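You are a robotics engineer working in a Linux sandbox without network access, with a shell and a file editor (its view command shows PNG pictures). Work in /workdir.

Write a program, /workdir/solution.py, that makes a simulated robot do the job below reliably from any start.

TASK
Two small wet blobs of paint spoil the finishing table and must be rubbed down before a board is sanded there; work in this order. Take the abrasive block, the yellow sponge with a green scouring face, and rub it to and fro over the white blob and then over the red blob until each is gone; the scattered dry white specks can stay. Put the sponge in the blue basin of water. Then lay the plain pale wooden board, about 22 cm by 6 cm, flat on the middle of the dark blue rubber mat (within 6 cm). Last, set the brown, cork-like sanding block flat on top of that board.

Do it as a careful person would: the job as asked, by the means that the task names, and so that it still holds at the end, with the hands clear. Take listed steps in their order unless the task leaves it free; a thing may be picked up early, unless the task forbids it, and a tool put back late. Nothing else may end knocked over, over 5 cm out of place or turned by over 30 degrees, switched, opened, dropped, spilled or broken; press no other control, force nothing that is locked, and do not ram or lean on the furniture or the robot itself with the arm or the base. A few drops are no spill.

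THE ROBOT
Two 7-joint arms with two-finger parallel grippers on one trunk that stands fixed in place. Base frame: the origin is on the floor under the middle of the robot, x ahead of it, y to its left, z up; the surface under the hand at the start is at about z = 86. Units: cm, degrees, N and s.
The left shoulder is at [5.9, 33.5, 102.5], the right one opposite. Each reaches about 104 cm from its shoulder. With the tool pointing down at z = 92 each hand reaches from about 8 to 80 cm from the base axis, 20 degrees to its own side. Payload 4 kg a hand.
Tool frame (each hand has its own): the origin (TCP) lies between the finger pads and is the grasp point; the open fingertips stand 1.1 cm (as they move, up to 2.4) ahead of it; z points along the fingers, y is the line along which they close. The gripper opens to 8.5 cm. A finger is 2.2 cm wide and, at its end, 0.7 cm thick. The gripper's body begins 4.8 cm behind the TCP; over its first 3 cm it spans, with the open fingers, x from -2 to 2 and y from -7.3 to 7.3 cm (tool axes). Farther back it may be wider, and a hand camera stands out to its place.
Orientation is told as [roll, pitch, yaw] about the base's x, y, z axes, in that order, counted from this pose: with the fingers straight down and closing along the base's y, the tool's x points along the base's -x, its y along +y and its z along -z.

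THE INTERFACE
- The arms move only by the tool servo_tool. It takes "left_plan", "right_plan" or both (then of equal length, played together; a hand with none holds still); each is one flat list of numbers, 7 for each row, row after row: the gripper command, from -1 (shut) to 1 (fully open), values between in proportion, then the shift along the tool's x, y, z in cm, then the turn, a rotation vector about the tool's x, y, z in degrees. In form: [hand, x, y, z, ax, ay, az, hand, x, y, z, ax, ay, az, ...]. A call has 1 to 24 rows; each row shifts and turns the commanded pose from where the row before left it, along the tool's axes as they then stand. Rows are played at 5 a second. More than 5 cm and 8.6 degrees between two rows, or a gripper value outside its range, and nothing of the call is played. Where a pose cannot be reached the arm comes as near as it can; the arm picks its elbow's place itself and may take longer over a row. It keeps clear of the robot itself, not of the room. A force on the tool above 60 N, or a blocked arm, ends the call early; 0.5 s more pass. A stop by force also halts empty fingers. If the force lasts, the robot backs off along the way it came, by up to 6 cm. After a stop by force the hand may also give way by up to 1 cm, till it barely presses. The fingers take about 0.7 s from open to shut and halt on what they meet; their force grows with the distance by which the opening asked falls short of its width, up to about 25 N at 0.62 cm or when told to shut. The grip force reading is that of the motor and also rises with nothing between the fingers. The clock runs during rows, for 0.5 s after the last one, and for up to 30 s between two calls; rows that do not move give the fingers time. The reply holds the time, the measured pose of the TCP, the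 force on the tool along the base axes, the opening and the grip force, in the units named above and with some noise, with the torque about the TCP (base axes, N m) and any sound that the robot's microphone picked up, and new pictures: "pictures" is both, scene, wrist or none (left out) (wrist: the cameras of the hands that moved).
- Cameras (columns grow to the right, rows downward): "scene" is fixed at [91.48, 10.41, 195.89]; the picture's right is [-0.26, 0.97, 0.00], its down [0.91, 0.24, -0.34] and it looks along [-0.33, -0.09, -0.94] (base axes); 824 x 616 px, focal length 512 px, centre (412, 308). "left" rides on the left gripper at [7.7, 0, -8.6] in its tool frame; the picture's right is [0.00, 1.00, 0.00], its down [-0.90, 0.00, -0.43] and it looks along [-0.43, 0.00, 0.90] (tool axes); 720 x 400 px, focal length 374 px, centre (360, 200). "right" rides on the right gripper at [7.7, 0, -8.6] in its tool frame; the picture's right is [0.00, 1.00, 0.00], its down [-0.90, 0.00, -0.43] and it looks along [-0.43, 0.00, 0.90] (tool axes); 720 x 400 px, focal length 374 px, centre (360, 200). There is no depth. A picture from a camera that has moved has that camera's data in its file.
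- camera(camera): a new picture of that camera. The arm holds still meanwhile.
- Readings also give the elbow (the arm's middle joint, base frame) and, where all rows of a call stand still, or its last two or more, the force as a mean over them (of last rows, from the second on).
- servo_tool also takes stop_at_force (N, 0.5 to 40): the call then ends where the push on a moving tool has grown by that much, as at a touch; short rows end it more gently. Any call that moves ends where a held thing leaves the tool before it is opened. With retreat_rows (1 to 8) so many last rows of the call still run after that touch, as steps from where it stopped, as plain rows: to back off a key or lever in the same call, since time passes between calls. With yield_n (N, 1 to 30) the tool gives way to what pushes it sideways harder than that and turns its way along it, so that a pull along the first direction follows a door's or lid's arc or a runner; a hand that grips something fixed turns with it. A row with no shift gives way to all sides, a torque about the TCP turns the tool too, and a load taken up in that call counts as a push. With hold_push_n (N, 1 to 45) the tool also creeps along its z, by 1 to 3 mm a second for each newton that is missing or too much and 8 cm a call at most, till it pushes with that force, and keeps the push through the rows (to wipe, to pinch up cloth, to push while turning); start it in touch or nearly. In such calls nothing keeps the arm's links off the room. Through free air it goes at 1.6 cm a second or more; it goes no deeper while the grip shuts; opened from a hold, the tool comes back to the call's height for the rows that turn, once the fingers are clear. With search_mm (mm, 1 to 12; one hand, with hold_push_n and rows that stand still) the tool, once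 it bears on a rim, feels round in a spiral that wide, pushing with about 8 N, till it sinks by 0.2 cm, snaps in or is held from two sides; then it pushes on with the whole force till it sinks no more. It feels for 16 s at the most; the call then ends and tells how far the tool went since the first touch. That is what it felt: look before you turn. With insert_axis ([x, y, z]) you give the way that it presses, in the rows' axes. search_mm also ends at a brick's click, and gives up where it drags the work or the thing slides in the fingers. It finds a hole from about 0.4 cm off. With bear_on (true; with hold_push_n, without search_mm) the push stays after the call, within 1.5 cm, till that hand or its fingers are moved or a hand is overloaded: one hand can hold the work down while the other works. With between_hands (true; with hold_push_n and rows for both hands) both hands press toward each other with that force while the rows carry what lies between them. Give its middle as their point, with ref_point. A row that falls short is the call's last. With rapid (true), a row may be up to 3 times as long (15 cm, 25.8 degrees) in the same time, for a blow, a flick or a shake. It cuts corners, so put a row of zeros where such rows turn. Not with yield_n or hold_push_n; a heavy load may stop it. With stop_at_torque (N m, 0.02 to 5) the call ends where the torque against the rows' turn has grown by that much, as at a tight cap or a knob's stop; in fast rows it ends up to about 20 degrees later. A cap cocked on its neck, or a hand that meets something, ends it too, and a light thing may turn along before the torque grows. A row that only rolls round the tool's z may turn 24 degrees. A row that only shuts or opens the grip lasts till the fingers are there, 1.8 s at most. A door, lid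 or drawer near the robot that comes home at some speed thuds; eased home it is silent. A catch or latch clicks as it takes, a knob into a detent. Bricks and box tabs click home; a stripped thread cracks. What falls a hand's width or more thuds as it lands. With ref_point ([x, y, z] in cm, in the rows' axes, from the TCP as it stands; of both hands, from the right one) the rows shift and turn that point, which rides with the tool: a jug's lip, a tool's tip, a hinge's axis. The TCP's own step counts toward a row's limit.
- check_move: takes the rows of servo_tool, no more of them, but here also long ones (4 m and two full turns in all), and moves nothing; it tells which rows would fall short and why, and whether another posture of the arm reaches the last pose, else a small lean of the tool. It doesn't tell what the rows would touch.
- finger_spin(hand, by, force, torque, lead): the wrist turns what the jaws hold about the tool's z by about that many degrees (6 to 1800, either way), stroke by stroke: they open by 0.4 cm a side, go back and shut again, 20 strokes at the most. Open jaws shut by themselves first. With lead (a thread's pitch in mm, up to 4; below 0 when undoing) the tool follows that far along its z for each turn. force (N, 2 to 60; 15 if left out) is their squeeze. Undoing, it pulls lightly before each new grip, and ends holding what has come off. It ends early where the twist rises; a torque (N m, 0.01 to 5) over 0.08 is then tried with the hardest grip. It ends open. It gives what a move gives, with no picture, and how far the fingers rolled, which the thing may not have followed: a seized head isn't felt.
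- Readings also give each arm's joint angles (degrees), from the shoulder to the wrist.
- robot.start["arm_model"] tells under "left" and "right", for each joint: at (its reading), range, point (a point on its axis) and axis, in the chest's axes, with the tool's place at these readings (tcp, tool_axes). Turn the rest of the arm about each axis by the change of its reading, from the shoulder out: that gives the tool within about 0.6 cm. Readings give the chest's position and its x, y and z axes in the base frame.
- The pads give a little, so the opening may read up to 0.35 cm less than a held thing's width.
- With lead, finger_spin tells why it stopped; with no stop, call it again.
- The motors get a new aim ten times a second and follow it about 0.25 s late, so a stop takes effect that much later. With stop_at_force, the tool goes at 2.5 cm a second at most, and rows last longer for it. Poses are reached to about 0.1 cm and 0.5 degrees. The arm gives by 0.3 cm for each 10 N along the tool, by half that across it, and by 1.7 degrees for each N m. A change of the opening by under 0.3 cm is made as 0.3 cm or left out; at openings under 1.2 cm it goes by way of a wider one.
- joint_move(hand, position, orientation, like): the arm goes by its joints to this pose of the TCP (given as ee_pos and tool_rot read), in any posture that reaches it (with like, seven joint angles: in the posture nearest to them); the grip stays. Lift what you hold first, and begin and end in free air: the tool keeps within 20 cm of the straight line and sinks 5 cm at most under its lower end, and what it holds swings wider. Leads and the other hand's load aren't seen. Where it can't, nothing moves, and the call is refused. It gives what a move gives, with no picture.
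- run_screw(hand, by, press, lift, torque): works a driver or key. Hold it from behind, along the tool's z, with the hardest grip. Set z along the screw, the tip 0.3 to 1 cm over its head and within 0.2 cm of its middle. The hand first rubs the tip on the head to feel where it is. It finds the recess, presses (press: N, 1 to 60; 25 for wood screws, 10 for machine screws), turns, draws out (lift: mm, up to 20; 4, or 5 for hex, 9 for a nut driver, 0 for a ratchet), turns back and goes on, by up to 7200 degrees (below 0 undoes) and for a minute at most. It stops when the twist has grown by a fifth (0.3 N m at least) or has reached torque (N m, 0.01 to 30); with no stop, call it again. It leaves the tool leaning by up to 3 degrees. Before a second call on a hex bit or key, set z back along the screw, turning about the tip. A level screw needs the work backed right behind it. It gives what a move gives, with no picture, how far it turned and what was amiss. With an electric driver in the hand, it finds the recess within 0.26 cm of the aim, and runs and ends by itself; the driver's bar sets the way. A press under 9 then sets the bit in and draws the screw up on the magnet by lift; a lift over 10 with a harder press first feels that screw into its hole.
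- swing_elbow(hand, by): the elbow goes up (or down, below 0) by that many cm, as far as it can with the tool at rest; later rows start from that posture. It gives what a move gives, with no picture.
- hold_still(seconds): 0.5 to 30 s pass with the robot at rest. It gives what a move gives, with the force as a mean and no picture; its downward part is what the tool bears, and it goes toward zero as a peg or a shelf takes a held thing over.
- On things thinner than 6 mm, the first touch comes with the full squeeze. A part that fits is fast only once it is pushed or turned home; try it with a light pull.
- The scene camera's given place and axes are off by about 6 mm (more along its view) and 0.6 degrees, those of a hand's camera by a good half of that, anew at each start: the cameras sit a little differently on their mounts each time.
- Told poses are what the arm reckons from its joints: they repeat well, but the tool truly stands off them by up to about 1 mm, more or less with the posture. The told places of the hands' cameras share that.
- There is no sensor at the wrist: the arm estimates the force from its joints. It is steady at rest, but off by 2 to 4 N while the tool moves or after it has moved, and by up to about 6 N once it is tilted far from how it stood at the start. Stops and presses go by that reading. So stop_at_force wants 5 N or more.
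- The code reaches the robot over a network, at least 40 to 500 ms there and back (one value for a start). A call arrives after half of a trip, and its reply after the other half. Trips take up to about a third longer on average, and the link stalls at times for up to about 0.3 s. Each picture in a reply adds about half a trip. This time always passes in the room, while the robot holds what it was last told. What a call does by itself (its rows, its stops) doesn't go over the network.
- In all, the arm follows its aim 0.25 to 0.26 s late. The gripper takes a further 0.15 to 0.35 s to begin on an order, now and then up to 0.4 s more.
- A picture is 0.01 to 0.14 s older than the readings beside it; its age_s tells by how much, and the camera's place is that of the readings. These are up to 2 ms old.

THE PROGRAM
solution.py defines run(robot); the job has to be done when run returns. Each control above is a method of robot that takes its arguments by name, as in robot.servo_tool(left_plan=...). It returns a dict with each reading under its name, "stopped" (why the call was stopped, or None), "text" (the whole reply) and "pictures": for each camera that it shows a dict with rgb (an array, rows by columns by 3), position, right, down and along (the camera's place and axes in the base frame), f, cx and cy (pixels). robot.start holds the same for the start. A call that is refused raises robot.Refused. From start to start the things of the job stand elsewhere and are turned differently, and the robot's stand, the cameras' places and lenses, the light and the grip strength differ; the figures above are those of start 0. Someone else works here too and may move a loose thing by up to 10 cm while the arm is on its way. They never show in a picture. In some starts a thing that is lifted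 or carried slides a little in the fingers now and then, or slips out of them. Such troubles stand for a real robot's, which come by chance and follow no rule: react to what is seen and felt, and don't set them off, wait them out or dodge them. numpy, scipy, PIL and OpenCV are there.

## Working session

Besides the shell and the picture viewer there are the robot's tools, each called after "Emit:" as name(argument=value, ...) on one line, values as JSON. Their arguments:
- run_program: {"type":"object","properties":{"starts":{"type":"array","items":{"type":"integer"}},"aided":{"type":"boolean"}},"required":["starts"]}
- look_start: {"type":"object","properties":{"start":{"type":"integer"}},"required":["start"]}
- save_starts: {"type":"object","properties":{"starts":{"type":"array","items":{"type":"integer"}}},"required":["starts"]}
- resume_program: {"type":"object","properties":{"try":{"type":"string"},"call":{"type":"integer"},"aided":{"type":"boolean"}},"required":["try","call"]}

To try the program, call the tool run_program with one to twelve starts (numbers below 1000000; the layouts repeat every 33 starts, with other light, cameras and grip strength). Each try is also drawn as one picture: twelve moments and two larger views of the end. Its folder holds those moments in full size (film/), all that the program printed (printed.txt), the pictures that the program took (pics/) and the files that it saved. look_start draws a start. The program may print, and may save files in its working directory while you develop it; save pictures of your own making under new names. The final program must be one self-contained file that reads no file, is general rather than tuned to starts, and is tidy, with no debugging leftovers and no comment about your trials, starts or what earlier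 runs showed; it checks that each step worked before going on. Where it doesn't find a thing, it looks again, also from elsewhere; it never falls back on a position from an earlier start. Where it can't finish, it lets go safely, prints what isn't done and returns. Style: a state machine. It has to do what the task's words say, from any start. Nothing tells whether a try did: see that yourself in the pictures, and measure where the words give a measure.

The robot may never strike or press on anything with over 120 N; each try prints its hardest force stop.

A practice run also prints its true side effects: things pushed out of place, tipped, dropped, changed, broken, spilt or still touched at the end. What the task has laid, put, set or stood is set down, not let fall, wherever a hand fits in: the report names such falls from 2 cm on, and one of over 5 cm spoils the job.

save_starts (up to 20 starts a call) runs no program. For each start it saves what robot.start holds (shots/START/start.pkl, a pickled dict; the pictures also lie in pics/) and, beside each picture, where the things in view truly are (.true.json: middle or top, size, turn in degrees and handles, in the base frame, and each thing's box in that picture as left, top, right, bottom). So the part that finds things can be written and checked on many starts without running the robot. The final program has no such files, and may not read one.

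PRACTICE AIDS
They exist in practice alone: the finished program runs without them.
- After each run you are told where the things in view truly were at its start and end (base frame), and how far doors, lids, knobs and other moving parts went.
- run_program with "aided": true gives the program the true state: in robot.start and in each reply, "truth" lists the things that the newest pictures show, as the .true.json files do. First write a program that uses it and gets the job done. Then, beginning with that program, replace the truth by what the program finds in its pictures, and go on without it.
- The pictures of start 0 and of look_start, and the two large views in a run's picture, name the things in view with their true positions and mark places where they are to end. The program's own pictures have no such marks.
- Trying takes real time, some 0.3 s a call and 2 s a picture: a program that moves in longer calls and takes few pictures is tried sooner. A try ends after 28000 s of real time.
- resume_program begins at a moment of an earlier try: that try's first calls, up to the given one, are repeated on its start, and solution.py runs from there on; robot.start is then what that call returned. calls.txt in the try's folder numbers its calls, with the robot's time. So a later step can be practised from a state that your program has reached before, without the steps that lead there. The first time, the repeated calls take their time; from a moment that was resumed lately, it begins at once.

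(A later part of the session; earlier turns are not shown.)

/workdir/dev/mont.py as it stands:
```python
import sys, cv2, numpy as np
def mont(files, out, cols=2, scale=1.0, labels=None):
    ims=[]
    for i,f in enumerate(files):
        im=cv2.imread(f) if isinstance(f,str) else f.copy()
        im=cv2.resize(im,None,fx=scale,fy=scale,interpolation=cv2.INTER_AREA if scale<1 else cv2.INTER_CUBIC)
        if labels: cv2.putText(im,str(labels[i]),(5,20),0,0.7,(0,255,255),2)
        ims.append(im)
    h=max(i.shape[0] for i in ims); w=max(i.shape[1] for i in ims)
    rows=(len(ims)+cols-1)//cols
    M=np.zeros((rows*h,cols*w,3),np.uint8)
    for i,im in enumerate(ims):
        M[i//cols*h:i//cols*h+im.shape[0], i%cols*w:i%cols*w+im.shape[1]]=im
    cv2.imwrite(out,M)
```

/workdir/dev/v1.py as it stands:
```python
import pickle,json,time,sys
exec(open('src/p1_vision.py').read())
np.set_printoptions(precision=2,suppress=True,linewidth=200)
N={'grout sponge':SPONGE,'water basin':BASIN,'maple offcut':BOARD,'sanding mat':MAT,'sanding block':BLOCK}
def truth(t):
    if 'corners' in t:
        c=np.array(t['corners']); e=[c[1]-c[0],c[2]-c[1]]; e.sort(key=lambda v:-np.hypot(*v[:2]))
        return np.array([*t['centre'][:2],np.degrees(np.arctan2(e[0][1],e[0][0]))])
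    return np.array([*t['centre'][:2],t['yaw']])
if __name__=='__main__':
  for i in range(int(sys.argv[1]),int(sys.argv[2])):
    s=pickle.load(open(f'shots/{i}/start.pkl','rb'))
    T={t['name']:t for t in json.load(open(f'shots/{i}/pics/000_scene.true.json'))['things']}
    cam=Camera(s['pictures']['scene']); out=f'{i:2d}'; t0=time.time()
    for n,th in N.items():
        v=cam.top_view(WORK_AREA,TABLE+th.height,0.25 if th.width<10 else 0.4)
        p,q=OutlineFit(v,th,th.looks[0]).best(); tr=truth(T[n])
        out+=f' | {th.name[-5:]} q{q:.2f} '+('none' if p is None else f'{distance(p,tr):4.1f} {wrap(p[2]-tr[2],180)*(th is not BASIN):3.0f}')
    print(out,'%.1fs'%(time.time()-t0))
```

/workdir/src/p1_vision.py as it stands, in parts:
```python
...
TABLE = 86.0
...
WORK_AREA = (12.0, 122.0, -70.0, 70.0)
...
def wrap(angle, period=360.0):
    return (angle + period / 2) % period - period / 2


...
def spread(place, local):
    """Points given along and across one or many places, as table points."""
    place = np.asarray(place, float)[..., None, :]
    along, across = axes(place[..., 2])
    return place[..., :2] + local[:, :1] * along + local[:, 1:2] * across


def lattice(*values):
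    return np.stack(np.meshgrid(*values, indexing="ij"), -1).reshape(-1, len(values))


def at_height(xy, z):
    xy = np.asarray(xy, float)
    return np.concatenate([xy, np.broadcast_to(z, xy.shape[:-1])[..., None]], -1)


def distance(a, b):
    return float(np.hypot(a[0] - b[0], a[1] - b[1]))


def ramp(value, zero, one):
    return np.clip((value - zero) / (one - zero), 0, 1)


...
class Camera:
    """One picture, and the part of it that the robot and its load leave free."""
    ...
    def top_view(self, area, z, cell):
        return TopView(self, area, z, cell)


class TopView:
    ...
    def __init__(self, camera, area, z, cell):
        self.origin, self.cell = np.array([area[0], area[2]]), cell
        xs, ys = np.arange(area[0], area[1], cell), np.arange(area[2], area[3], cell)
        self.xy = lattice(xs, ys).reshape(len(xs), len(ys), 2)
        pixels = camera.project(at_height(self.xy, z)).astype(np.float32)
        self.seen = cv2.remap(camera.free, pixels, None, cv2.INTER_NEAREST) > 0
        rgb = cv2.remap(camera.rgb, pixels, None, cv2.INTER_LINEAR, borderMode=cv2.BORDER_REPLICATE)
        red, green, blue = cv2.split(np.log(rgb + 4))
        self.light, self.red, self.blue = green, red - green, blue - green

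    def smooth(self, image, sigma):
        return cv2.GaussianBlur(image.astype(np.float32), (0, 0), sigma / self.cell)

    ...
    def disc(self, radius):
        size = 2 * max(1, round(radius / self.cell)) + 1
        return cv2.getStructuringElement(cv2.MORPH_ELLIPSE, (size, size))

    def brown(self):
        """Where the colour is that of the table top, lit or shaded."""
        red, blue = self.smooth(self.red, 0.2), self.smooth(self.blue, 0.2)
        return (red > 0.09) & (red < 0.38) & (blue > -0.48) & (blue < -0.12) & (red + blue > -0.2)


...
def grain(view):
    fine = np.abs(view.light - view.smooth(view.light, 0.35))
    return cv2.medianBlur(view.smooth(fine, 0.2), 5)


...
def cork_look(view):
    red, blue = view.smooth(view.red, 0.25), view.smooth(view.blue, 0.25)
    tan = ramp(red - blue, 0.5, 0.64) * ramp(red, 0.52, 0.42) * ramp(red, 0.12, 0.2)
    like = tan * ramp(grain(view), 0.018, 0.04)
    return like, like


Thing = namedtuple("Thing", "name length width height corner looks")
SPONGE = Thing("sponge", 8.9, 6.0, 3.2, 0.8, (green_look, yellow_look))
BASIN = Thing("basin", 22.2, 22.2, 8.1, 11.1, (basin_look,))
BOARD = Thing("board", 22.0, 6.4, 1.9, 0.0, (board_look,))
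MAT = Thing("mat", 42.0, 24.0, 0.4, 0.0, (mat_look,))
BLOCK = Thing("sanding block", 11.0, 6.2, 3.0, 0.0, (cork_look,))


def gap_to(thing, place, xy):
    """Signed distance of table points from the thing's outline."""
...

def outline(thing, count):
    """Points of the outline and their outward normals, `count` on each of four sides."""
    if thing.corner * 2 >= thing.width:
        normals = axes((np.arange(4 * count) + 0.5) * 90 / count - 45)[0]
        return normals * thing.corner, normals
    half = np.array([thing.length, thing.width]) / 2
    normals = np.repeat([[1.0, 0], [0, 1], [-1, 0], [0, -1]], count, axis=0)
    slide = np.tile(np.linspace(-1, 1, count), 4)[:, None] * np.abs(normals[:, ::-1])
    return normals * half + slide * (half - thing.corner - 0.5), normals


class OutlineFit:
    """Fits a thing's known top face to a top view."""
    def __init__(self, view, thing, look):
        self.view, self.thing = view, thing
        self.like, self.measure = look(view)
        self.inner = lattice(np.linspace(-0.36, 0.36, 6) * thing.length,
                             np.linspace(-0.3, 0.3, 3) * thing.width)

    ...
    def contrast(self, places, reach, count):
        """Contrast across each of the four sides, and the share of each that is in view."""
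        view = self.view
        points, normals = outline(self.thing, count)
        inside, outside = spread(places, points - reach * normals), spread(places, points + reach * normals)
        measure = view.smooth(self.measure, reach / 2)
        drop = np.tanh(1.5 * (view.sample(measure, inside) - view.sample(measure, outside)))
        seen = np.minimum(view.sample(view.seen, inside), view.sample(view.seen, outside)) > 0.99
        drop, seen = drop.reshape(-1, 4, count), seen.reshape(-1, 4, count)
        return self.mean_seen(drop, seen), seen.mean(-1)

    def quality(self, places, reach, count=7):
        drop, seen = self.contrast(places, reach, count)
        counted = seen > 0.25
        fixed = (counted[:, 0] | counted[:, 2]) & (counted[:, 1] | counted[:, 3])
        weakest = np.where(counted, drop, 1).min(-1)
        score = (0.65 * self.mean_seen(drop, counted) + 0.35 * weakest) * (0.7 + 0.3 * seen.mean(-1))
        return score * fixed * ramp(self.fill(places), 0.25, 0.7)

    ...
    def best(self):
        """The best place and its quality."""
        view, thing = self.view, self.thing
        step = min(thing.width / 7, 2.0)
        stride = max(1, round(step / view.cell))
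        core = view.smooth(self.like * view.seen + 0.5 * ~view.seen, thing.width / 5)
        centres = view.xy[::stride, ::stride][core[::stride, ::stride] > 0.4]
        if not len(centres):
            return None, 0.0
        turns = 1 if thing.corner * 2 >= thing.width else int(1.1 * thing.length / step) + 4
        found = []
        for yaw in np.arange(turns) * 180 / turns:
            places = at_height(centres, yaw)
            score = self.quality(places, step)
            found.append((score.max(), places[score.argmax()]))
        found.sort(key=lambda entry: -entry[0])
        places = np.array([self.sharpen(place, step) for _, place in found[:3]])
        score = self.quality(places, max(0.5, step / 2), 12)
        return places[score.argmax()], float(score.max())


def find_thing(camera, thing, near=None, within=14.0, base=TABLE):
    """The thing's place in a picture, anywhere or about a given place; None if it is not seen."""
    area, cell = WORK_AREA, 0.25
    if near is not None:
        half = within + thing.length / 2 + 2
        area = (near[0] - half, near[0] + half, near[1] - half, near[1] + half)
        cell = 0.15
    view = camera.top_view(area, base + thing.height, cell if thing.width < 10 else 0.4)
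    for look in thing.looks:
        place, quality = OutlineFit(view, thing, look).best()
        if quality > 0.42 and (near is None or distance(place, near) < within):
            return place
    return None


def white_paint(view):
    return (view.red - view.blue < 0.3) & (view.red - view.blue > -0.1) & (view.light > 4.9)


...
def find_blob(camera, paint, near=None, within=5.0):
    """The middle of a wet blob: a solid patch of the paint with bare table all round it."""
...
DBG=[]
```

View /workdir/view/a.png

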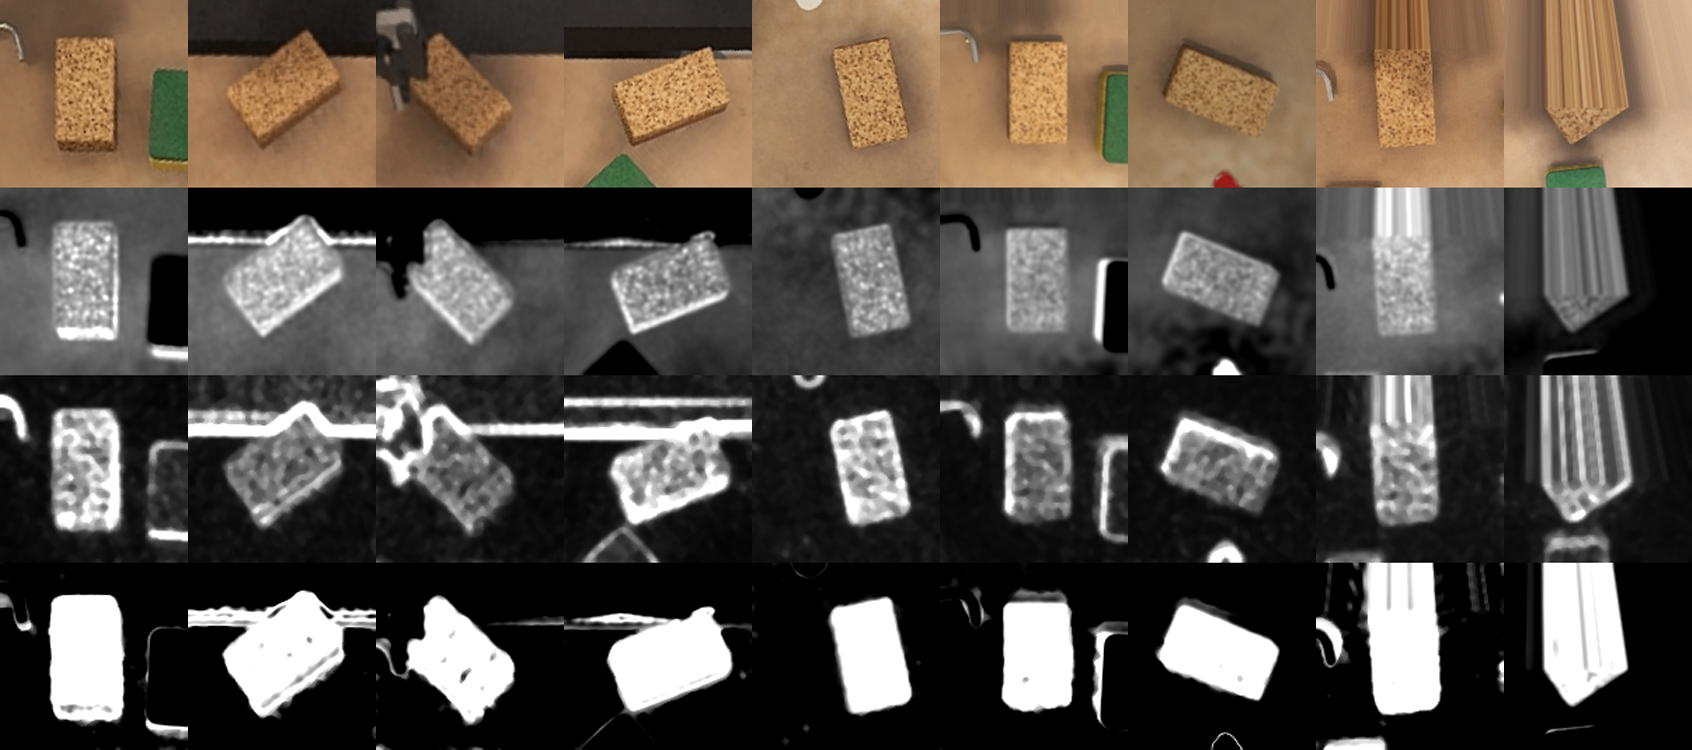

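```bash
cd /workdir; python3 - <<'E'
s=open('src/p1_vision.py').read()
s=s.replace('''        self.origin, self.cell = np.array([area[0], area[2]]), cell
''','''        self.origin, self.cell = np.array([area[0], area[2]]), cell
        self.eye = camera.position - [0, 0, z]
''')
s=s.replace('''    like = tan * ramp(grain(view), 0.018, 0.04)
    return like, like
''','''    return tan * ramp(grain(view), 0.018, 0.04), np.clip(view.red - view.blue, 0.3, 0.9) / 0.2
''')
s=s.replace('''Thing = namedtuple("Thing", "name length width height corner looks")
SPONGE = Thing("sponge", 8.9, 6.0, 3.2, 0.8, (green_look, yellow_look))
BASIN = Thing("basin", 22.2, 22.2, 8.1, 11.1, (basin_look,))
BOARD = Thing("board", 22.0, 6.4, 1.9, 0.0, (board_look,))
MAT = Thing("mat", 42.0, 24.0, 0.4, 0.0, (mat_look,))
BLOCK = Thing("sanding block", 11.0, 6.2, 3.0, 0.0, (cork_look,))
''','''Thing = namedtuple("Thing", "name length width height corner looks")
SPONGE = Thing("sponge", 8.9, 6.0, 3.2, 0.8, (green_look, yellow_look))
BASIN = Thing("basin", 22.2, 22.2, 8.1, 11.1, (basin_look,))
BOARD = Thing("board", 22.0, 6.4, 1.9, 0.0, (board_look,))
MAT = Thing("mat", 42.0, 24.0, 0.4, 0.0, (mat_look,))
BLOCK = Thing("sanding block", 11.0, 6.2, 3.0, 0.0, (cork_look,))
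SIDES_LIKE_TOP = (cork_look, yellow_look)
''')
s=s.replace('''        self.like, self.measure = look(view)
''','''        self.like, self.measure = look(view)
        self.depth = thing.height if look in SIDES_LIKE_TOP else 0.0
''')
s=s.replace('''        inside, outside = spread(places, points - reach * normals), spread(places, points + reach * normals)
''','''        edge = spread(places, points)
        outward = spread(places, points + reach * normals) - edge
        to_foot = (view.eye[:2] - edge) * self.depth / (view.eye[2] + self.depth)
        edge += to_foot * ((to_foot * outward).sum(-1, keepdims=True) > 0)
        inside, outside = edge - outward, edge + outward
''')
open('src/p1_vision.py','w').write(s)
E
cat > dev/v3.py <<'E'
import sys; sys.path.insert(0,'dev')
from v1 import *
import v1
for i in range(40):
    s=pickle.load(open(f'shots/{i}/start.pkl','rb'))
    T={t['name']:t for t in json.load(open(f'shots/{i}/pics/000_scene.true.json'))['things']}
    out=f'{i:2d}'
    tr=truth(T['sanding block'])
    for cn in ('scene','right'):
        cam=Camera(s['pictures'][cn])
        v=cam.top_view(WORK_AREA,89,0.25)
        p,q=OutlineFit(v,BLOCK,cork_look).best()
        out+=f' | q{q:.2f} '+('none' if p is None else f'{distance(p,tr):4.1f} {wrap(p[2]-tr[2],180):3.0f}')
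    cam=Camera(s['pictures']['scene'])
    for paint in (white_paint,red_paint):
        DBG.clear(); find_blob(cam,paint); D=sorted(DBG,key=lambda d:-d[-1])
        out+=' || '+' '.join('(%.0f,%.0f) %s %s %s =%s;'%(*d[0],*d[1:]) for d in D[:2])
    print(out)
E
python3 dev/v3.py
```

```text
 0 | q0.67  1.4  -1 | q0.75  0.4  -0 || (45,14) 18.7 0.83 1.0 =0.83; (36,-32) 8.2 1.1 0.78 =0.62; || (49,1) 10.0 1.58 1.0 =1.58; (33,-63) 5.0 0.6 0.98 =0.32;
 1 | q0.81  2.0   1 | q0.00 28.4  40 || (45,4) 20.0 0.74 1.0 =0.74; (84,-68) 22.6 0.75 0.94 =0.66; || (49,-9) 9.0 1.47 1.0 =1.47;
 2 | q0.73  1.6   1 | q0.00  3.4  88 || (46,9) 17.8 0.82 1.0 =0.82; (13,0) 6.0 1.42 0.92 =0.79; || (50,-4) 9.8 1.65 1.0 =1.65; (35,-69) 4.0 0.6 1.0 =0.27;
 3 | q0.84  2.3   1 | q0.07 25.8 -25 || (46,13) 19.8 0.8 1.0 =0.8; (36,-33) 9.4 1.23 0.8 =0.78; || (50,-0) 9.9 1.54 1.0 =1.54; (34,-64) 4.7 0.61 0.94 =0.28;
 4 | q0.79  1.6   0 | q0.71  0.8  -1 || (50,5) 18.6 0.82 1.0 =0.82; (40,-41) 8.9 1.09 0.78 =0.66; || (54,-8) 9.6 1.66 1.0 =1.66;
 5 | q0.79  2.0   2 | q0.65  0.4   2 || (46,8) 19.5 0.77 1.0 =0.77; (37,-38) 9.2 1.12 0.79 =0.7; || (50,-5) 9.6 1.51 1.0 =1.51; (34,-68) 4.6 0.6 0.95 =0.28;
 6 | q0.79  1.3  -0 | q0.87  0.5  -0 || (41,-41) 9.1 1.3 0.8 =0.83; (50,5) 19.2 0.82 1.0 =0.82; || (54,-8) 9.3 1.51 1.0 =1.51;
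 7 | q0.81  1.4   0 | q0.90  0.1   0 || (47,4) 18.2 0.83 1.0 =0.83; (94,-57) 8.7 0.75 1.0 =0.72; || (51,-9) 9.2 1.45 1.0 =1.45;
 8 | q0.77  2.4  -1 | q0.18 23.7  59 || (36,-35) 8.1 1.25 0.94 =1.0; (44,12) 19.2 0.82 1.0 =0.82; || (48,-2) 9.9 1.48 1.0 =1.48; (32,-65) 4.5 0.61 0.98 =0.29;
 9 | q0.67  0.5  -1 | q0.75  0.4  -0 || (47,0) 19.7 0.81 1.0 =0.81; (38,-45) 6.6 1.08 0.87 =0.6; || (50,-13) 9.0 1.65 1.0 =1.65;
10 | q0.83  0.5  -2 | q0.76  0.2   0 || (46,10) 20.6 0.8 1.0 =0.8; (36,-36) 8.8 1.21 0.8 =0.76; || (50,-3) 9.6 1.5 1.0 =1.5; (33,-66) 4.4 0.62 0.93 =0.27;
11 | q0.69  1.2  -1 | q0.75  0.5  -0 || (47,-0) 19.4 0.83 1.0 =0.83; (38,-47) 8.7 1.03 0.79 =0.62; || (51,-14) 9.2 1.55 1.0 =1.55;
12 | q0.84  1.0  -2 | q0.12 25.5 -51 || (46,6) 18.6 0.82 1.0 =0.82; (36,-40) 9.1 1.3 0.78 =0.8; || (50,-7) 9.2 1.44 1.0 =1.44;
13 | q0.70  0.4  -1 | q0.67  0.7  -0 || (51,0) 18.7 0.79 1.0 =0.79; (42,-46) 9.3 1.13 0.78 =0.69; || (55,-13) 10.2 1.53 1.0 =1.53;
14 | q0.53  1.2  -3 | q0.71  0.9   2 || (43,-42) 9.9 1.32 0.78 =0.81; (52,5) 18.6 0.78 1.0 =0.78; || (56,-8) 9.1 1.29 1.0 =1.29;
15 | q0.72  1.8   0 | q0.76  0.7  -1 || (50,4) 18.6 0.78 1.0 =0.78; (85,-6) 11.5 0.82 0.97 =0.77; || (54,-9) 9.3 1.09 1.0 =1.09;
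16 | q0.80  1.2  -1 | q0.69  0.2  -1 || (47,4) 20.6 0.72 1.0 =0.72; (37,-42) 8.9 1.04 0.79 =0.64; || (51,-9) 9.2 1.54 1.0 =1.54;
17 | q0.73  1.0   1 | q0.75  0.7  -2 || (42,-37) 9.0 1.21 0.8 =0.78; (50,9) 19.6 0.75 1.0 =0.75; || (54,-4) 9.7 1.44 1.0 =1.44; (39,-68) 4.8 0.62 0.93 =0.29;
18 | q0.70  1.7  -0 | q0.76  0.1  -3 || (36,-36) 8.3 1.15 0.94 =0.94; (44,10) 18.8 0.79 1.0 =0.79; || (48,-3) 9.0 1.41 1.0 =1.41; (32,-66) 3.8 0.59 0.98 =0.25;
19 | q0.87  1.9  -0 | q0.70  3.5  86 || (45,1) 21.3 0.77 1.0 =0.77; (81,-9) 13.7 0.77 0.95 =0.7; || (49,-12) 9.2 1.53 1.0 =1.53;
20 | q0.79  0.8  -0 | q0.84  0.5  -0 || (46,4) 19.6 0.8 1.0 =0.8; (37,-42) 8.9 1.24 0.8 =0.78; || (50,-9) 8.9 1.45 1.0 =1.44;
21 | q0.84  3.1  -0 | q0.00  3.6 -85 || (48,-1) 21.8 0.67 1.0 =0.67; (88,-51) 29.3 0.57 0.94 =0.5; || (52,-14) 9.1 1.31 1.0 =1.31;
22 | q0.75  1.8  -1 | q0.27 23.5 -56 || (46,4) 19.7 0.82 1.0 =0.82; (36,-43) 9.9 1.05 0.79 =0.66; || (50,-9) 9.5 1.52 1.0 =1.52;
23 | q0.73  0.8  -0 | q0.75  0.3  -0 || (46,10) 17.8 0.8 1.0 =0.8; (36,-36) 7.8 1.31 0.79 =0.72; || (49,-3) 9.8 1.54 1.0 =1.54; (33,-66) 5.0 0.63 1.0 =0.35;
24 | q0.56  1.7  -0 | q0.81  0.2   1 || (51,-1) 18.8 0.82 1.0 =0.82; (92,-50) 15.6 0.71 0.93 =0.61; || (55,-14) 2.5 0.72 0.98 =0.19;
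25 | q0.72  1.4  -0 | q0.81  0.8   0 || (51,9) 19.5 0.77 1.0 =0.77; (42,-37) 10.3 1.17 0.78 =0.72; || (54,-4) 10.0 1.53 1.0 =1.53; (39,-68) 4.8 0.62 0.94 =0.3;
26 | q0.82  0.9   1 | q0.88  0.2  -1 || (52,5) 18.5 0.78 1.0 =0.78; (43,-40) 7.8 1.29 0.79 =0.7; || (56,-8) 9.6 1.53 1.0 =1.53;
27 | q0.86  1.7   0 | q0.71  0.4  -2 || (42,-40) 9.0 1.3 0.79 =0.81; (51,7) 19.6 0.75 1.0 =0.75; || (55,-7) 10.3 1.54 1.0 =1.54;
28 | q0.88  2.7   0 | q0.37 71.3   2 || (87,39) 9.1 1.31 0.81 =0.86; (79,-7) 18.3 0.85 1.0 =0.85; || (75,6) 9.7 1.16 1.0 =1.16;
29 | q0.73  0.9  -0 | q0.34  2.6  88 || (46,0) 19.5 0.82 1.0 =0.82; (36,-46) 9.2 1.25 0.8 =0.81; || (49,-13) 9.5 1.35 1.0 =1.35;
30 | q0.65  0.4  -2 | q0.78  0.2   1 || (38,-42) 9.0 1.33 0.82 =0.88; (47,5) 19.8 0.8 1.0 =0.8; || (50,-8) 8.8 1.42 1.0 =1.38;
31 | q0.73  0.8  -1 | q0.72  0.1   0 || (46,10) 19.8 0.77 1.0 =0.77; (36,-37) 11.0 1.19 0.79 =0.74; || (50,-4) 9.6 1.49 1.0 =1.49; (33,-67) 4.4 0.61 0.96 =0.27;
32 | q0.63  2.1   1 | q0.68  1.0   1 || (44,5) 19.6 0.7 1.0 =0.7; (84,-45) 19.3 0.59 0.87 =0.45; || (48,-8) 4.7 0.84 1.0 =0.44;
33 | q0.83  1.2  -0 | q0.68  0.5  -2 || (46,14) 18.8 0.79 1.0 =0.79; (71,-32) 14.6 0.62 0.89 =0.49; || (50,1) 9.2 1.4 1.0 =1.4;
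34 | q0.81  1.5  -1 | q0.73  1.0   2 || (46,6) 19.2 0.81 1.0 =0.81; (36,-40) 9.2 1.1 0.83 =0.75; || (49,-7) 5.0 0.79 1.0 =0.44;
35 | q0.83  1.3   2 | q0.25 32.4  36 || (47,9) 18.7 0.83 1.0 =0.83; (38,-37) 8.8 1.31 0.79 =0.8; || (51,-4) 9.9 1.53 1.0 =1.53; (35,-67) 4.9 0.61 0.96 =0.3;
36 | q0.70  1.2   2 | q0.22 28.8   5 || (46,14) 17.4 0.84 1.0 =0.84; (37,-32) 8.9 1.27 0.79 =0.78; || (50,1) 9.3 1.54 1.0 =1.54; (34,-62) 4.5 0.62 1.0 =0.31;
37 | q0.68  1.5   2 | q0.77  0.1   0 || (44,-42) 9.4 1.22 0.79 =0.76; (52,4) 19.4 0.72 1.0 =0.72; || (56,-9) 8.9 1.46 1.0 =1.44;
38 | q0.70  1.7  -1 | q0.10 25.2  43 || (45,9) 18.9 0.72 1.0 =0.72; (69,-38) 13.5 0.61 0.93 =0.52; || (49,-4) 8.8 1.4 1.0 =1.37;
39 | q0.80  1.0  -1 | q0.86  0.2   1 || (51,6) 19.0 0.84 1.0 =0.84; (41,-40) 8.1 1.13 0.78 =0.62; || (55,-7) 9.6 1.55 1.0 =1.55;
```

```bash
cd /workdir; cat > dev/v4.py <<'E'
import sys; sys.path.insert(0,'dev')
from v1 import *
from mont import mont
L=[]
for i,p in [(15,(50,4)),(15,(85,-6)),(19,(81,-9)),(1,(84,-68)),(7,(94,-57)),(8,(36,-35)),(2,(13,0)),(24,(55,-14)),(32,(48,-8)),(0,(33,-63))]:
    s=pickle.load(open(f'shots/{i}/start.pkl','rb'))
    cam=Camera(s['pictures']['scene'])
    v=cam.top_view((p[0]-9,p[0]+9,p[1]-9,p[1]+9),86,0.15)
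    g=np.exp(v.light); rgb=np.dstack([g*np.exp(v.blue),g,g*np.exp(v.red)]).clip(0,255).astype(np.uint8)
    G=lambda a:np.dstack([(np.clip(a,0,1)*255).astype(np.uint8)]*3)
    w=v.light-(v.red-v.blue); w=w-np.median(w)
    L.append(np.vstack([rgb,G(w+.1),G(v.red-.2)]))
mont(L,'view/a.png',cols=10,scale=1.4)
E
python3 dev/v4.py
```

```text
(no output)
```

View /workdir/view/a.png

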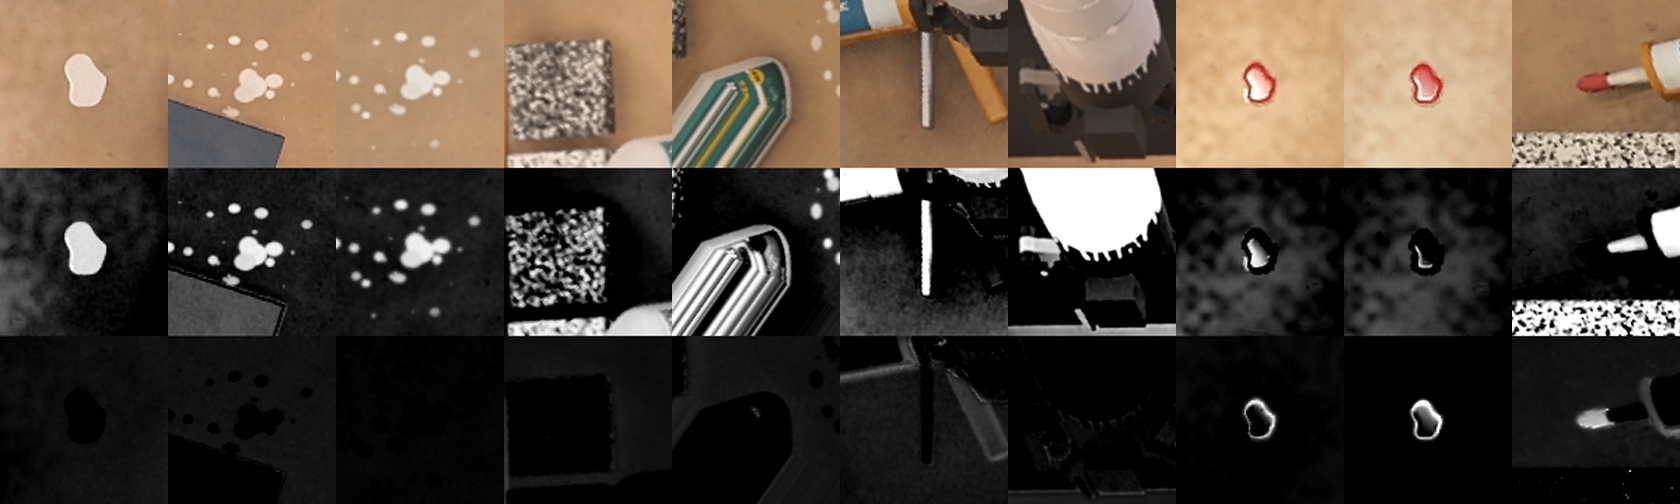

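```bash
cd /workdir; python3 - <<'E'
s=open('src/p1_vision.py').read()
s=s[:s.index('def white_paint')]
s=s.replace('''        fixed = (counted[:, 0] | counted[:, 2]) & (counted[:, 1] | counted[:, 3])
''','''        fixed = counted.sum(-1) >= (2 if is_round(self.thing) else 3)
''')
s=s.replace('''def outline(thing, count):''','''def is_round(thing):
    return 2 * thing.corner >= thing.width


def box_corners(thing, place, base, margin=0.0):
    signs = lattice([-1, 1], [-1, 1])
    xy = spread(place, signs * [thing.length / 2 + margin, thing.width / 2 + margin])
    return np.concatenate([at_height(xy, base - margin), at_height(xy, base + thing.height + margin)])


def outline(thing, count):''')
s=s.replace("    if thing.corner * 2 >= thing.width:\n","    if is_round(thing):\n")
s=s.replace("turns = 1 if thing.corner * 2 >= thing.width else","turns = 1 if is_round(thing) else")
s=s.replace('''    def brown(self):''','''    def background(self, image, size):
        """The local median of an image, over what is in view."""
        typical = np.median(image[self.seen]) if self.seen.any() else 0.0
        coded = np.clip(np.where(self.seen, image - typical, 0) * 120 + 128.5, 0, 255).astype(np.uint8)
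        return (cv2.medianBlur(coded, 2 * round(size / self.cell / 2) + 1) - 128.0) / 120 + typical

    def brown(self):''')
s=s.replace('''        half = within + thing.length / 2 + 2
        area = (near[0] - half, near[0] + half, near[1] - half, near[1] + half)
        cell = 0.15
''','''        area, cell = square(near, within + thing.length / 2 + 2), 0.15
''')
s=s.replace('''def ramp(value''','''def square(middle, half):
    return middle[0] - half, middle[0] + half, middle[1] - half, middle[1] + half


def ramp(value''')
s+='''def white_paint(view, size):
    """Where the table is whiter than it is within `size` round about."""
    tint = view.red - view.blue
    paler = view.background(tint, size) - tint
    brighter = view.light - view.background(view.light, size)
    return view.seen & (paler > 0.15) & (brighter > 0.0) & (paler + brighter > 0.27) & (tint > -0.15)


def red_paint(view, size):
    """Where the table is redder than it is within `size` round about."""
    redder = view.red - view.background(view.red, size)
    bluer = view.blue - view.background(view.blue, size)
    return view.seen & (redder > 0.17) & (redder + 2 * bluer > 0.15)


PAINTS = {"white": white_paint, "red": red_paint}


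def find_blob(camera, paint, near=None, within=5.0):
    """The middle of a wet blob: a plump patch of paint, alone on bare table."""
    area, cell = (WORK_AREA, 0.2) if near is None else (square(near, within + 10), 0.1)
    view = camera.top_view(area, TABLE, cell)
    mask = cv2.morphologyEx(paint(view, 14).astype(np.uint8), cv2.MORPH_CLOSE, view.disc(0.2))
    labels = cv2.connectedComponents(cv2.morphologyEx(mask, cv2.MORPH_OPEN, view.disc(0.2)))[1]
    bare = view.brown() & (mask == 0)
    best, best_score = None, 0.25
    for contour in cv2.findContours(mask, cv2.RETR_EXTERNAL, cv2.CHAIN_APPROX_SIMPLE)[0]:
        hull = cv2.convexHull(contour)
        narrow, wide = sorted(np.array(cv2.minAreaRect(hull)[1]) * cell + cell)
        if narrow < 2.0 or wide > 8.0:
            continue
        patch = cv2.fillConvexPoly(np.zeros_like(mask), hull, 1)
        middle = view.xy[patch > 0].mean(0)
        rim, ring, round_about = (cv2.dilate(patch, view.disc(r)) > 0 for r in (0.6, 2.2, 5.0))
        if near is not None and distance(middle, near) > within or not view.seen[rim].all():
            continue
        specks = np.count_nonzero(np.unique(labels[round_about & ~rim]))
        filled = mask[patch > 0].mean() if paint is white_paint else 1.0
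        score = (bare[ring & ~rim & view.seen].mean() ** 4 * ramp(narrow, 1.8, 3.0)
                 * ramp(narrow / wide, 0.3, 0.55) * ramp(filled, 0.55, 0.85) / (1 + 0.3 * specks))
        DBG.append((middle.round(1),round(narrow,1),specks,round(float(filled),2),round(float(score),2)))
        if score > best_score:
            best, best_score = middle, score
    return best


def paint_left(camera, paint, middle):
    """Table points about `middle` that carry the paint; None if the spot is hidden."""
    view = camera.top_view(square(middle, 13), TABLE, 0.07)
    radius = np.linalg.norm(view.xy - middle, axis=-1)
    if view.seen[radius < 3].mean() < 0.9:
        return None
    mask = paint(view, 9)
    solid = cv2.blur(mask.astype(np.float32), (3, 3)) > 0.4
    return view.xy[mask & solid & (radius < 11)]


def sponge_in_basin(camera, basin):
    view = camera.top_view(square(basin, 11), TABLE + 4, 0.25)
    inside = view.seen & (gap_to(BASIN, basin, view.xy) < -2.5)
    sponge = (view.smooth(view.blue, 0.3) < -0.1) & (view.smooth(view.red, 0.3) < 0.2)
    return (inside & sponge).sum() * view.cell ** 2 > 15
DBG=[]
'''
open('src/p1_vision.py','w').write(s)
E
cat > dev/v3.py <<'E'
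import sys; sys.path.insert(0,'dev')
from v1 import *
for i in range(40):
    s=pickle.load(open(f'shots/{i}/start.pkl','rb'))
    out=f'{i:2d}'
    cam=Camera(s['pictures']['scene'])
    for paint in (white_paint,red_paint):
        DBG.clear(); find_blob(cam,paint); D=sorted(DBG,key=lambda d:-d[-1])
        out+=' || '+' '.join('(%.0f,%.0f) %s %s %s =%s;'%(*d[0],*d[1:]) for d in D[:2])
    print(out)
E
python3 dev/v3.py
```

```text
 0 || (45,14) 4.5 0 0.92 =1.0; (70,-32) 4.3 10 0.86 =0.13; || (49,1) 3.6 0 1.0 =1.0; (33,-63) 2.2 0 1.0 =0.31;
 1 || (45,4) 4.5 0 0.94 =1.0; (44,41) 2.2 0 0.83 =0.2; || (49,-9) 3.6 0 1.0 =1.0; (87,30) 3.5 1 1.0 =0.0;
 2 || (46,9) 4.6 0 0.94 =1.0; (87,-40) 4.0 5 0.9 =0.26; || (50,-4) 3.6 0 1.0 =1.0; (88,26) 3.2 1 1.0 =0.0;
 3 || (46,13) 4.6 0 0.94 =1.0; (44,50) 2.2 0 0.91 =0.28; || (50,-0) 3.6 0 1.0 =1.0; (34,-64) 2.2 0 1.0 =0.24;
 4 || (50,5) 4.6 0 0.93 =1.0; (59,-64) 6.0 0 0.77 =0.43; || (54,-8) 3.6 0 1.0 =1.0; (92,31) 3.2 1 1.0 =0.0;
 5 || (46,8) 4.5 0 0.94 =1.0; (44,45) 2.2 0 0.92 =0.29; || (50,-5) 3.5 0 1.0 =1.0; (34,-68) 2.3 0 1.0 =0.33;
 6 || (50,5) 4.5 0 0.94 =1.0; (49,42) 2.3 0 0.86 =0.41; || (54,-8) 3.5 0 1.0 =1.0;
 7 || (47,4) 4.5 0 0.94 =1.0; (59,-64) 4.3 0 0.72 =0.28; || (51,-9) 3.9 0 1.0 =1.0;
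 8 || (44,12) 4.6 0 0.94 =1.0; (40,-57) 5.0 1 0.8 =0.18; || (48,-2) 3.9 0 1.0 =1.0; (32,-65) 2.1 0 1.0 =0.24;
 9 || (47,0) 4.5 0 0.94 =1.0; (41,-68) 3.8 1 0.88 =0.18; || (50,-13) 3.6 0 1.0 =1.0; (89,26) 4.2 1 1.0 =0.0;
10 || (46,10) 4.6 0 0.94 =1.0; (45,48) 2.2 0 0.85 =0.27; || (50,-3) 3.6 0 1.0 =1.0; (33,-66) 2.2 0 1.0 =0.24;
11 || (47,-0) 4.6 0 0.94 =1.0; (42,-68) 3.2 1 0.79 =0.23; || (51,-14) 3.7 0 1.0 =1.0; (88,26) 3.2 1 1.0 =0.0;
12 || (46,6) 4.6 0 0.94 =1.0; (45,43) 2.2 0 0.88 =0.27; || (50,-7) 3.6 0 1.0 =1.0; (90,32) 4.1 1 1.0 =0.0;
13 || (51,0) 4.5 0 0.95 =1.0; (61,-68) 4.2 0 0.84 =0.34; || (55,-13) 3.7 0 1.0 =1.0; (94,27) 4.0 1 1.0 =0.0;
14 || (52,5) 4.6 0 0.95 =1.0; (93,-45) 4.8 11 0.86 =0.12; || (56,-9) 3.6 0 1.0 =1.0; (104,22) 4.2 6 1.0 =0.0;
15 || (50,4) 4.3 0 0.95 =1.0; (85,-6) 4.6 7 0.78 =0.19; || (54,-9) 3.5 0 1.0 =1.0; (100,21) 4.0 1 1.0 =0.0;
16 || (47,4) 4.5 0 0.94 =1.0; (46,40) 2.3 0 0.9 =0.42; || (51,-9) 3.5 0 1.0 =1.0; (90,30) 4.2 1 1.0 =0.0;
17 || (50,9) 4.6 0 0.94 =1.0; (75,-37) 4.3 11 0.86 =0.13; || (54,-4) 3.6 0 1.0 =1.0; (100,26) 3.5 9 1.0 =0.0;
18 || (44,10) 4.6 0 0.96 =1.0; (84,-39) 4.8 6 0.87 =0.28; || (48,-3) 3.6 0 1.0 =1.0; (32,-66) 2.2 0 1.0 =0.28;
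19 || (45,1) 4.6 0 0.94 =1.0; (44,38) 2.4 0 0.93 =0.44; || (49,-12) 3.6 0 1.0 =1.0; (88,28) 4.4 1 1.0 =0.0;
20 || (46,4) 4.6 0 0.95 =1.0; (45,41) 2.0 0 0.83 =0.13; || (50,-9) 3.6 0 1.0 =1.0; (89,22) 3.4 1 1.0 =0.0;
21 || (48,-1) 4.4 0 0.95 =1.0; (73,-48) 4.4 10 0.85 =0.14; || (52,-14) 3.9 0 1.0 =1.0; (91,25) 3.0 1 1.0 =0.0;
22 || (46,4) 4.5 0 0.95 =1.0; (44,41) 2.3 0 0.87 =0.31; || (50,-9) 3.6 0 1.0 =1.0; (20,6) 3.0 0 1.0 =0.01;
23 || (46,10) 4.4 0 0.94 =1.0; (40,-68) 2.4 2 0.78 =0.08; || (49,-3) 3.6 0 1.0 =1.0; (33,-66) 2.0 0 1.0 =0.13;
24 || (51,-1) 4.5 0 0.95 =1.0; (31,-24) 3.3 0 0.89 =0.32; || (55,-14) 3.5 0 1.0 =1.0; (27,-1) 2.4 0 1.0 =0.02;
25 || (51,9) 4.5 0 0.94 =1.0; (75,-37) 4.4 9 0.85 =0.16; || (55,-4) 3.9 0 1.0 =1.0; (39,-68) 2.2 0 1.0 =0.29;
26 || (52,5) 4.6 0 0.94 =1.0; (50,42) 2.2 0 0.82 =0.18; || (56,-8) 3.6 0 1.0 =1.0; (40,-69) 2.1 0 1.0 =0.18;
27 || (51,7) 4.6 0 0.96 =1.0; (58,-37) 5.6 0 0.8 =0.82; || (55,-7) 3.9 0 1.0 =1.0; (39,-69) 2.0 0 1.0 =0.12;
28 || (79,-7) 4.4 0 0.94 =1.0; (82,20) 5.4 0 0.81 =0.86; || (75,6) 3.9 0 1.0 =1.0; (38,-30) 3.6 4 1.0 =0.0;
29 || (45,0) 4.5 0 0.94 =1.0; (45,37) 2.2 0 0.78 =0.17; || (49,-13) 3.6 0 1.0 =1.0;
30 || (47,5) 4.5 0 0.94 =1.0; (71,-42) 4.4 11 0.87 =0.12; || (50,-8) 3.6 0 1.0 =1.0; (22,4) 2.2 1 1.0 =0.01;
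31 || (46,10) 4.6 0 0.94 =1.0; (45,47) 2.2 0 0.84 =0.29; || (50,-4) 3.6 0 1.0 =1.0; (33,-67) 2.2 0 1.0 =0.31;
32 || (44,5) 4.4 0 0.95 =1.0; (68,-42) 4.4 10 0.87 =0.13; || (48,-8) 3.8 0 1.0 =1.0;
33 || (46,14) 4.4 0 0.94 =1.0; (70,-32) 4.3 10 0.89 =0.13; || (50,1) 3.5 0 1.0 =1.0; (88,41) 3.4 1 1.0 =0.0;
34 || (46,6) 4.5 0 0.94 =1.0; (69,-40) 4.3 10 0.86 =0.13; || (49,-7) 3.6 0 1.0 =1.0;
35 || (47,9) 4.5 0 0.94 =1.0; (46,47) 2.2 0 0.94 =0.28; || (51,-4) 3.6 0 1.0 =1.0; (35,-67) 2.1 0 1.0 =0.23;
36 || (46,14) 4.6 0 0.93 =1.0; (42,-55) 4.7 2 0.75 =0.42; || (50,1) 3.9 0 1.0 =1.0; (34,-62) 2.2 0 1.0 =0.3;
37 || (52,4) 4.4 0 0.94 =1.0; (77,-42) 4.3 7 0.86 =0.17; || (56,-9) 3.6 0 1.0 =1.0;
38 || (45,9) 4.6 0 0.94 =1.0; (44,45) 2.2 0 0.84 =0.27; || (49,-4) 3.6 0 1.0 =1.0; (20,7) 2.8 0 1.0 =0.01;
39 || (51,6) 4.6 0 0.95 =1.0; (60,-62) 6.2 0 0.74 =0.22; || (55,-7) 3.8 0 1.0 =1.0;
```

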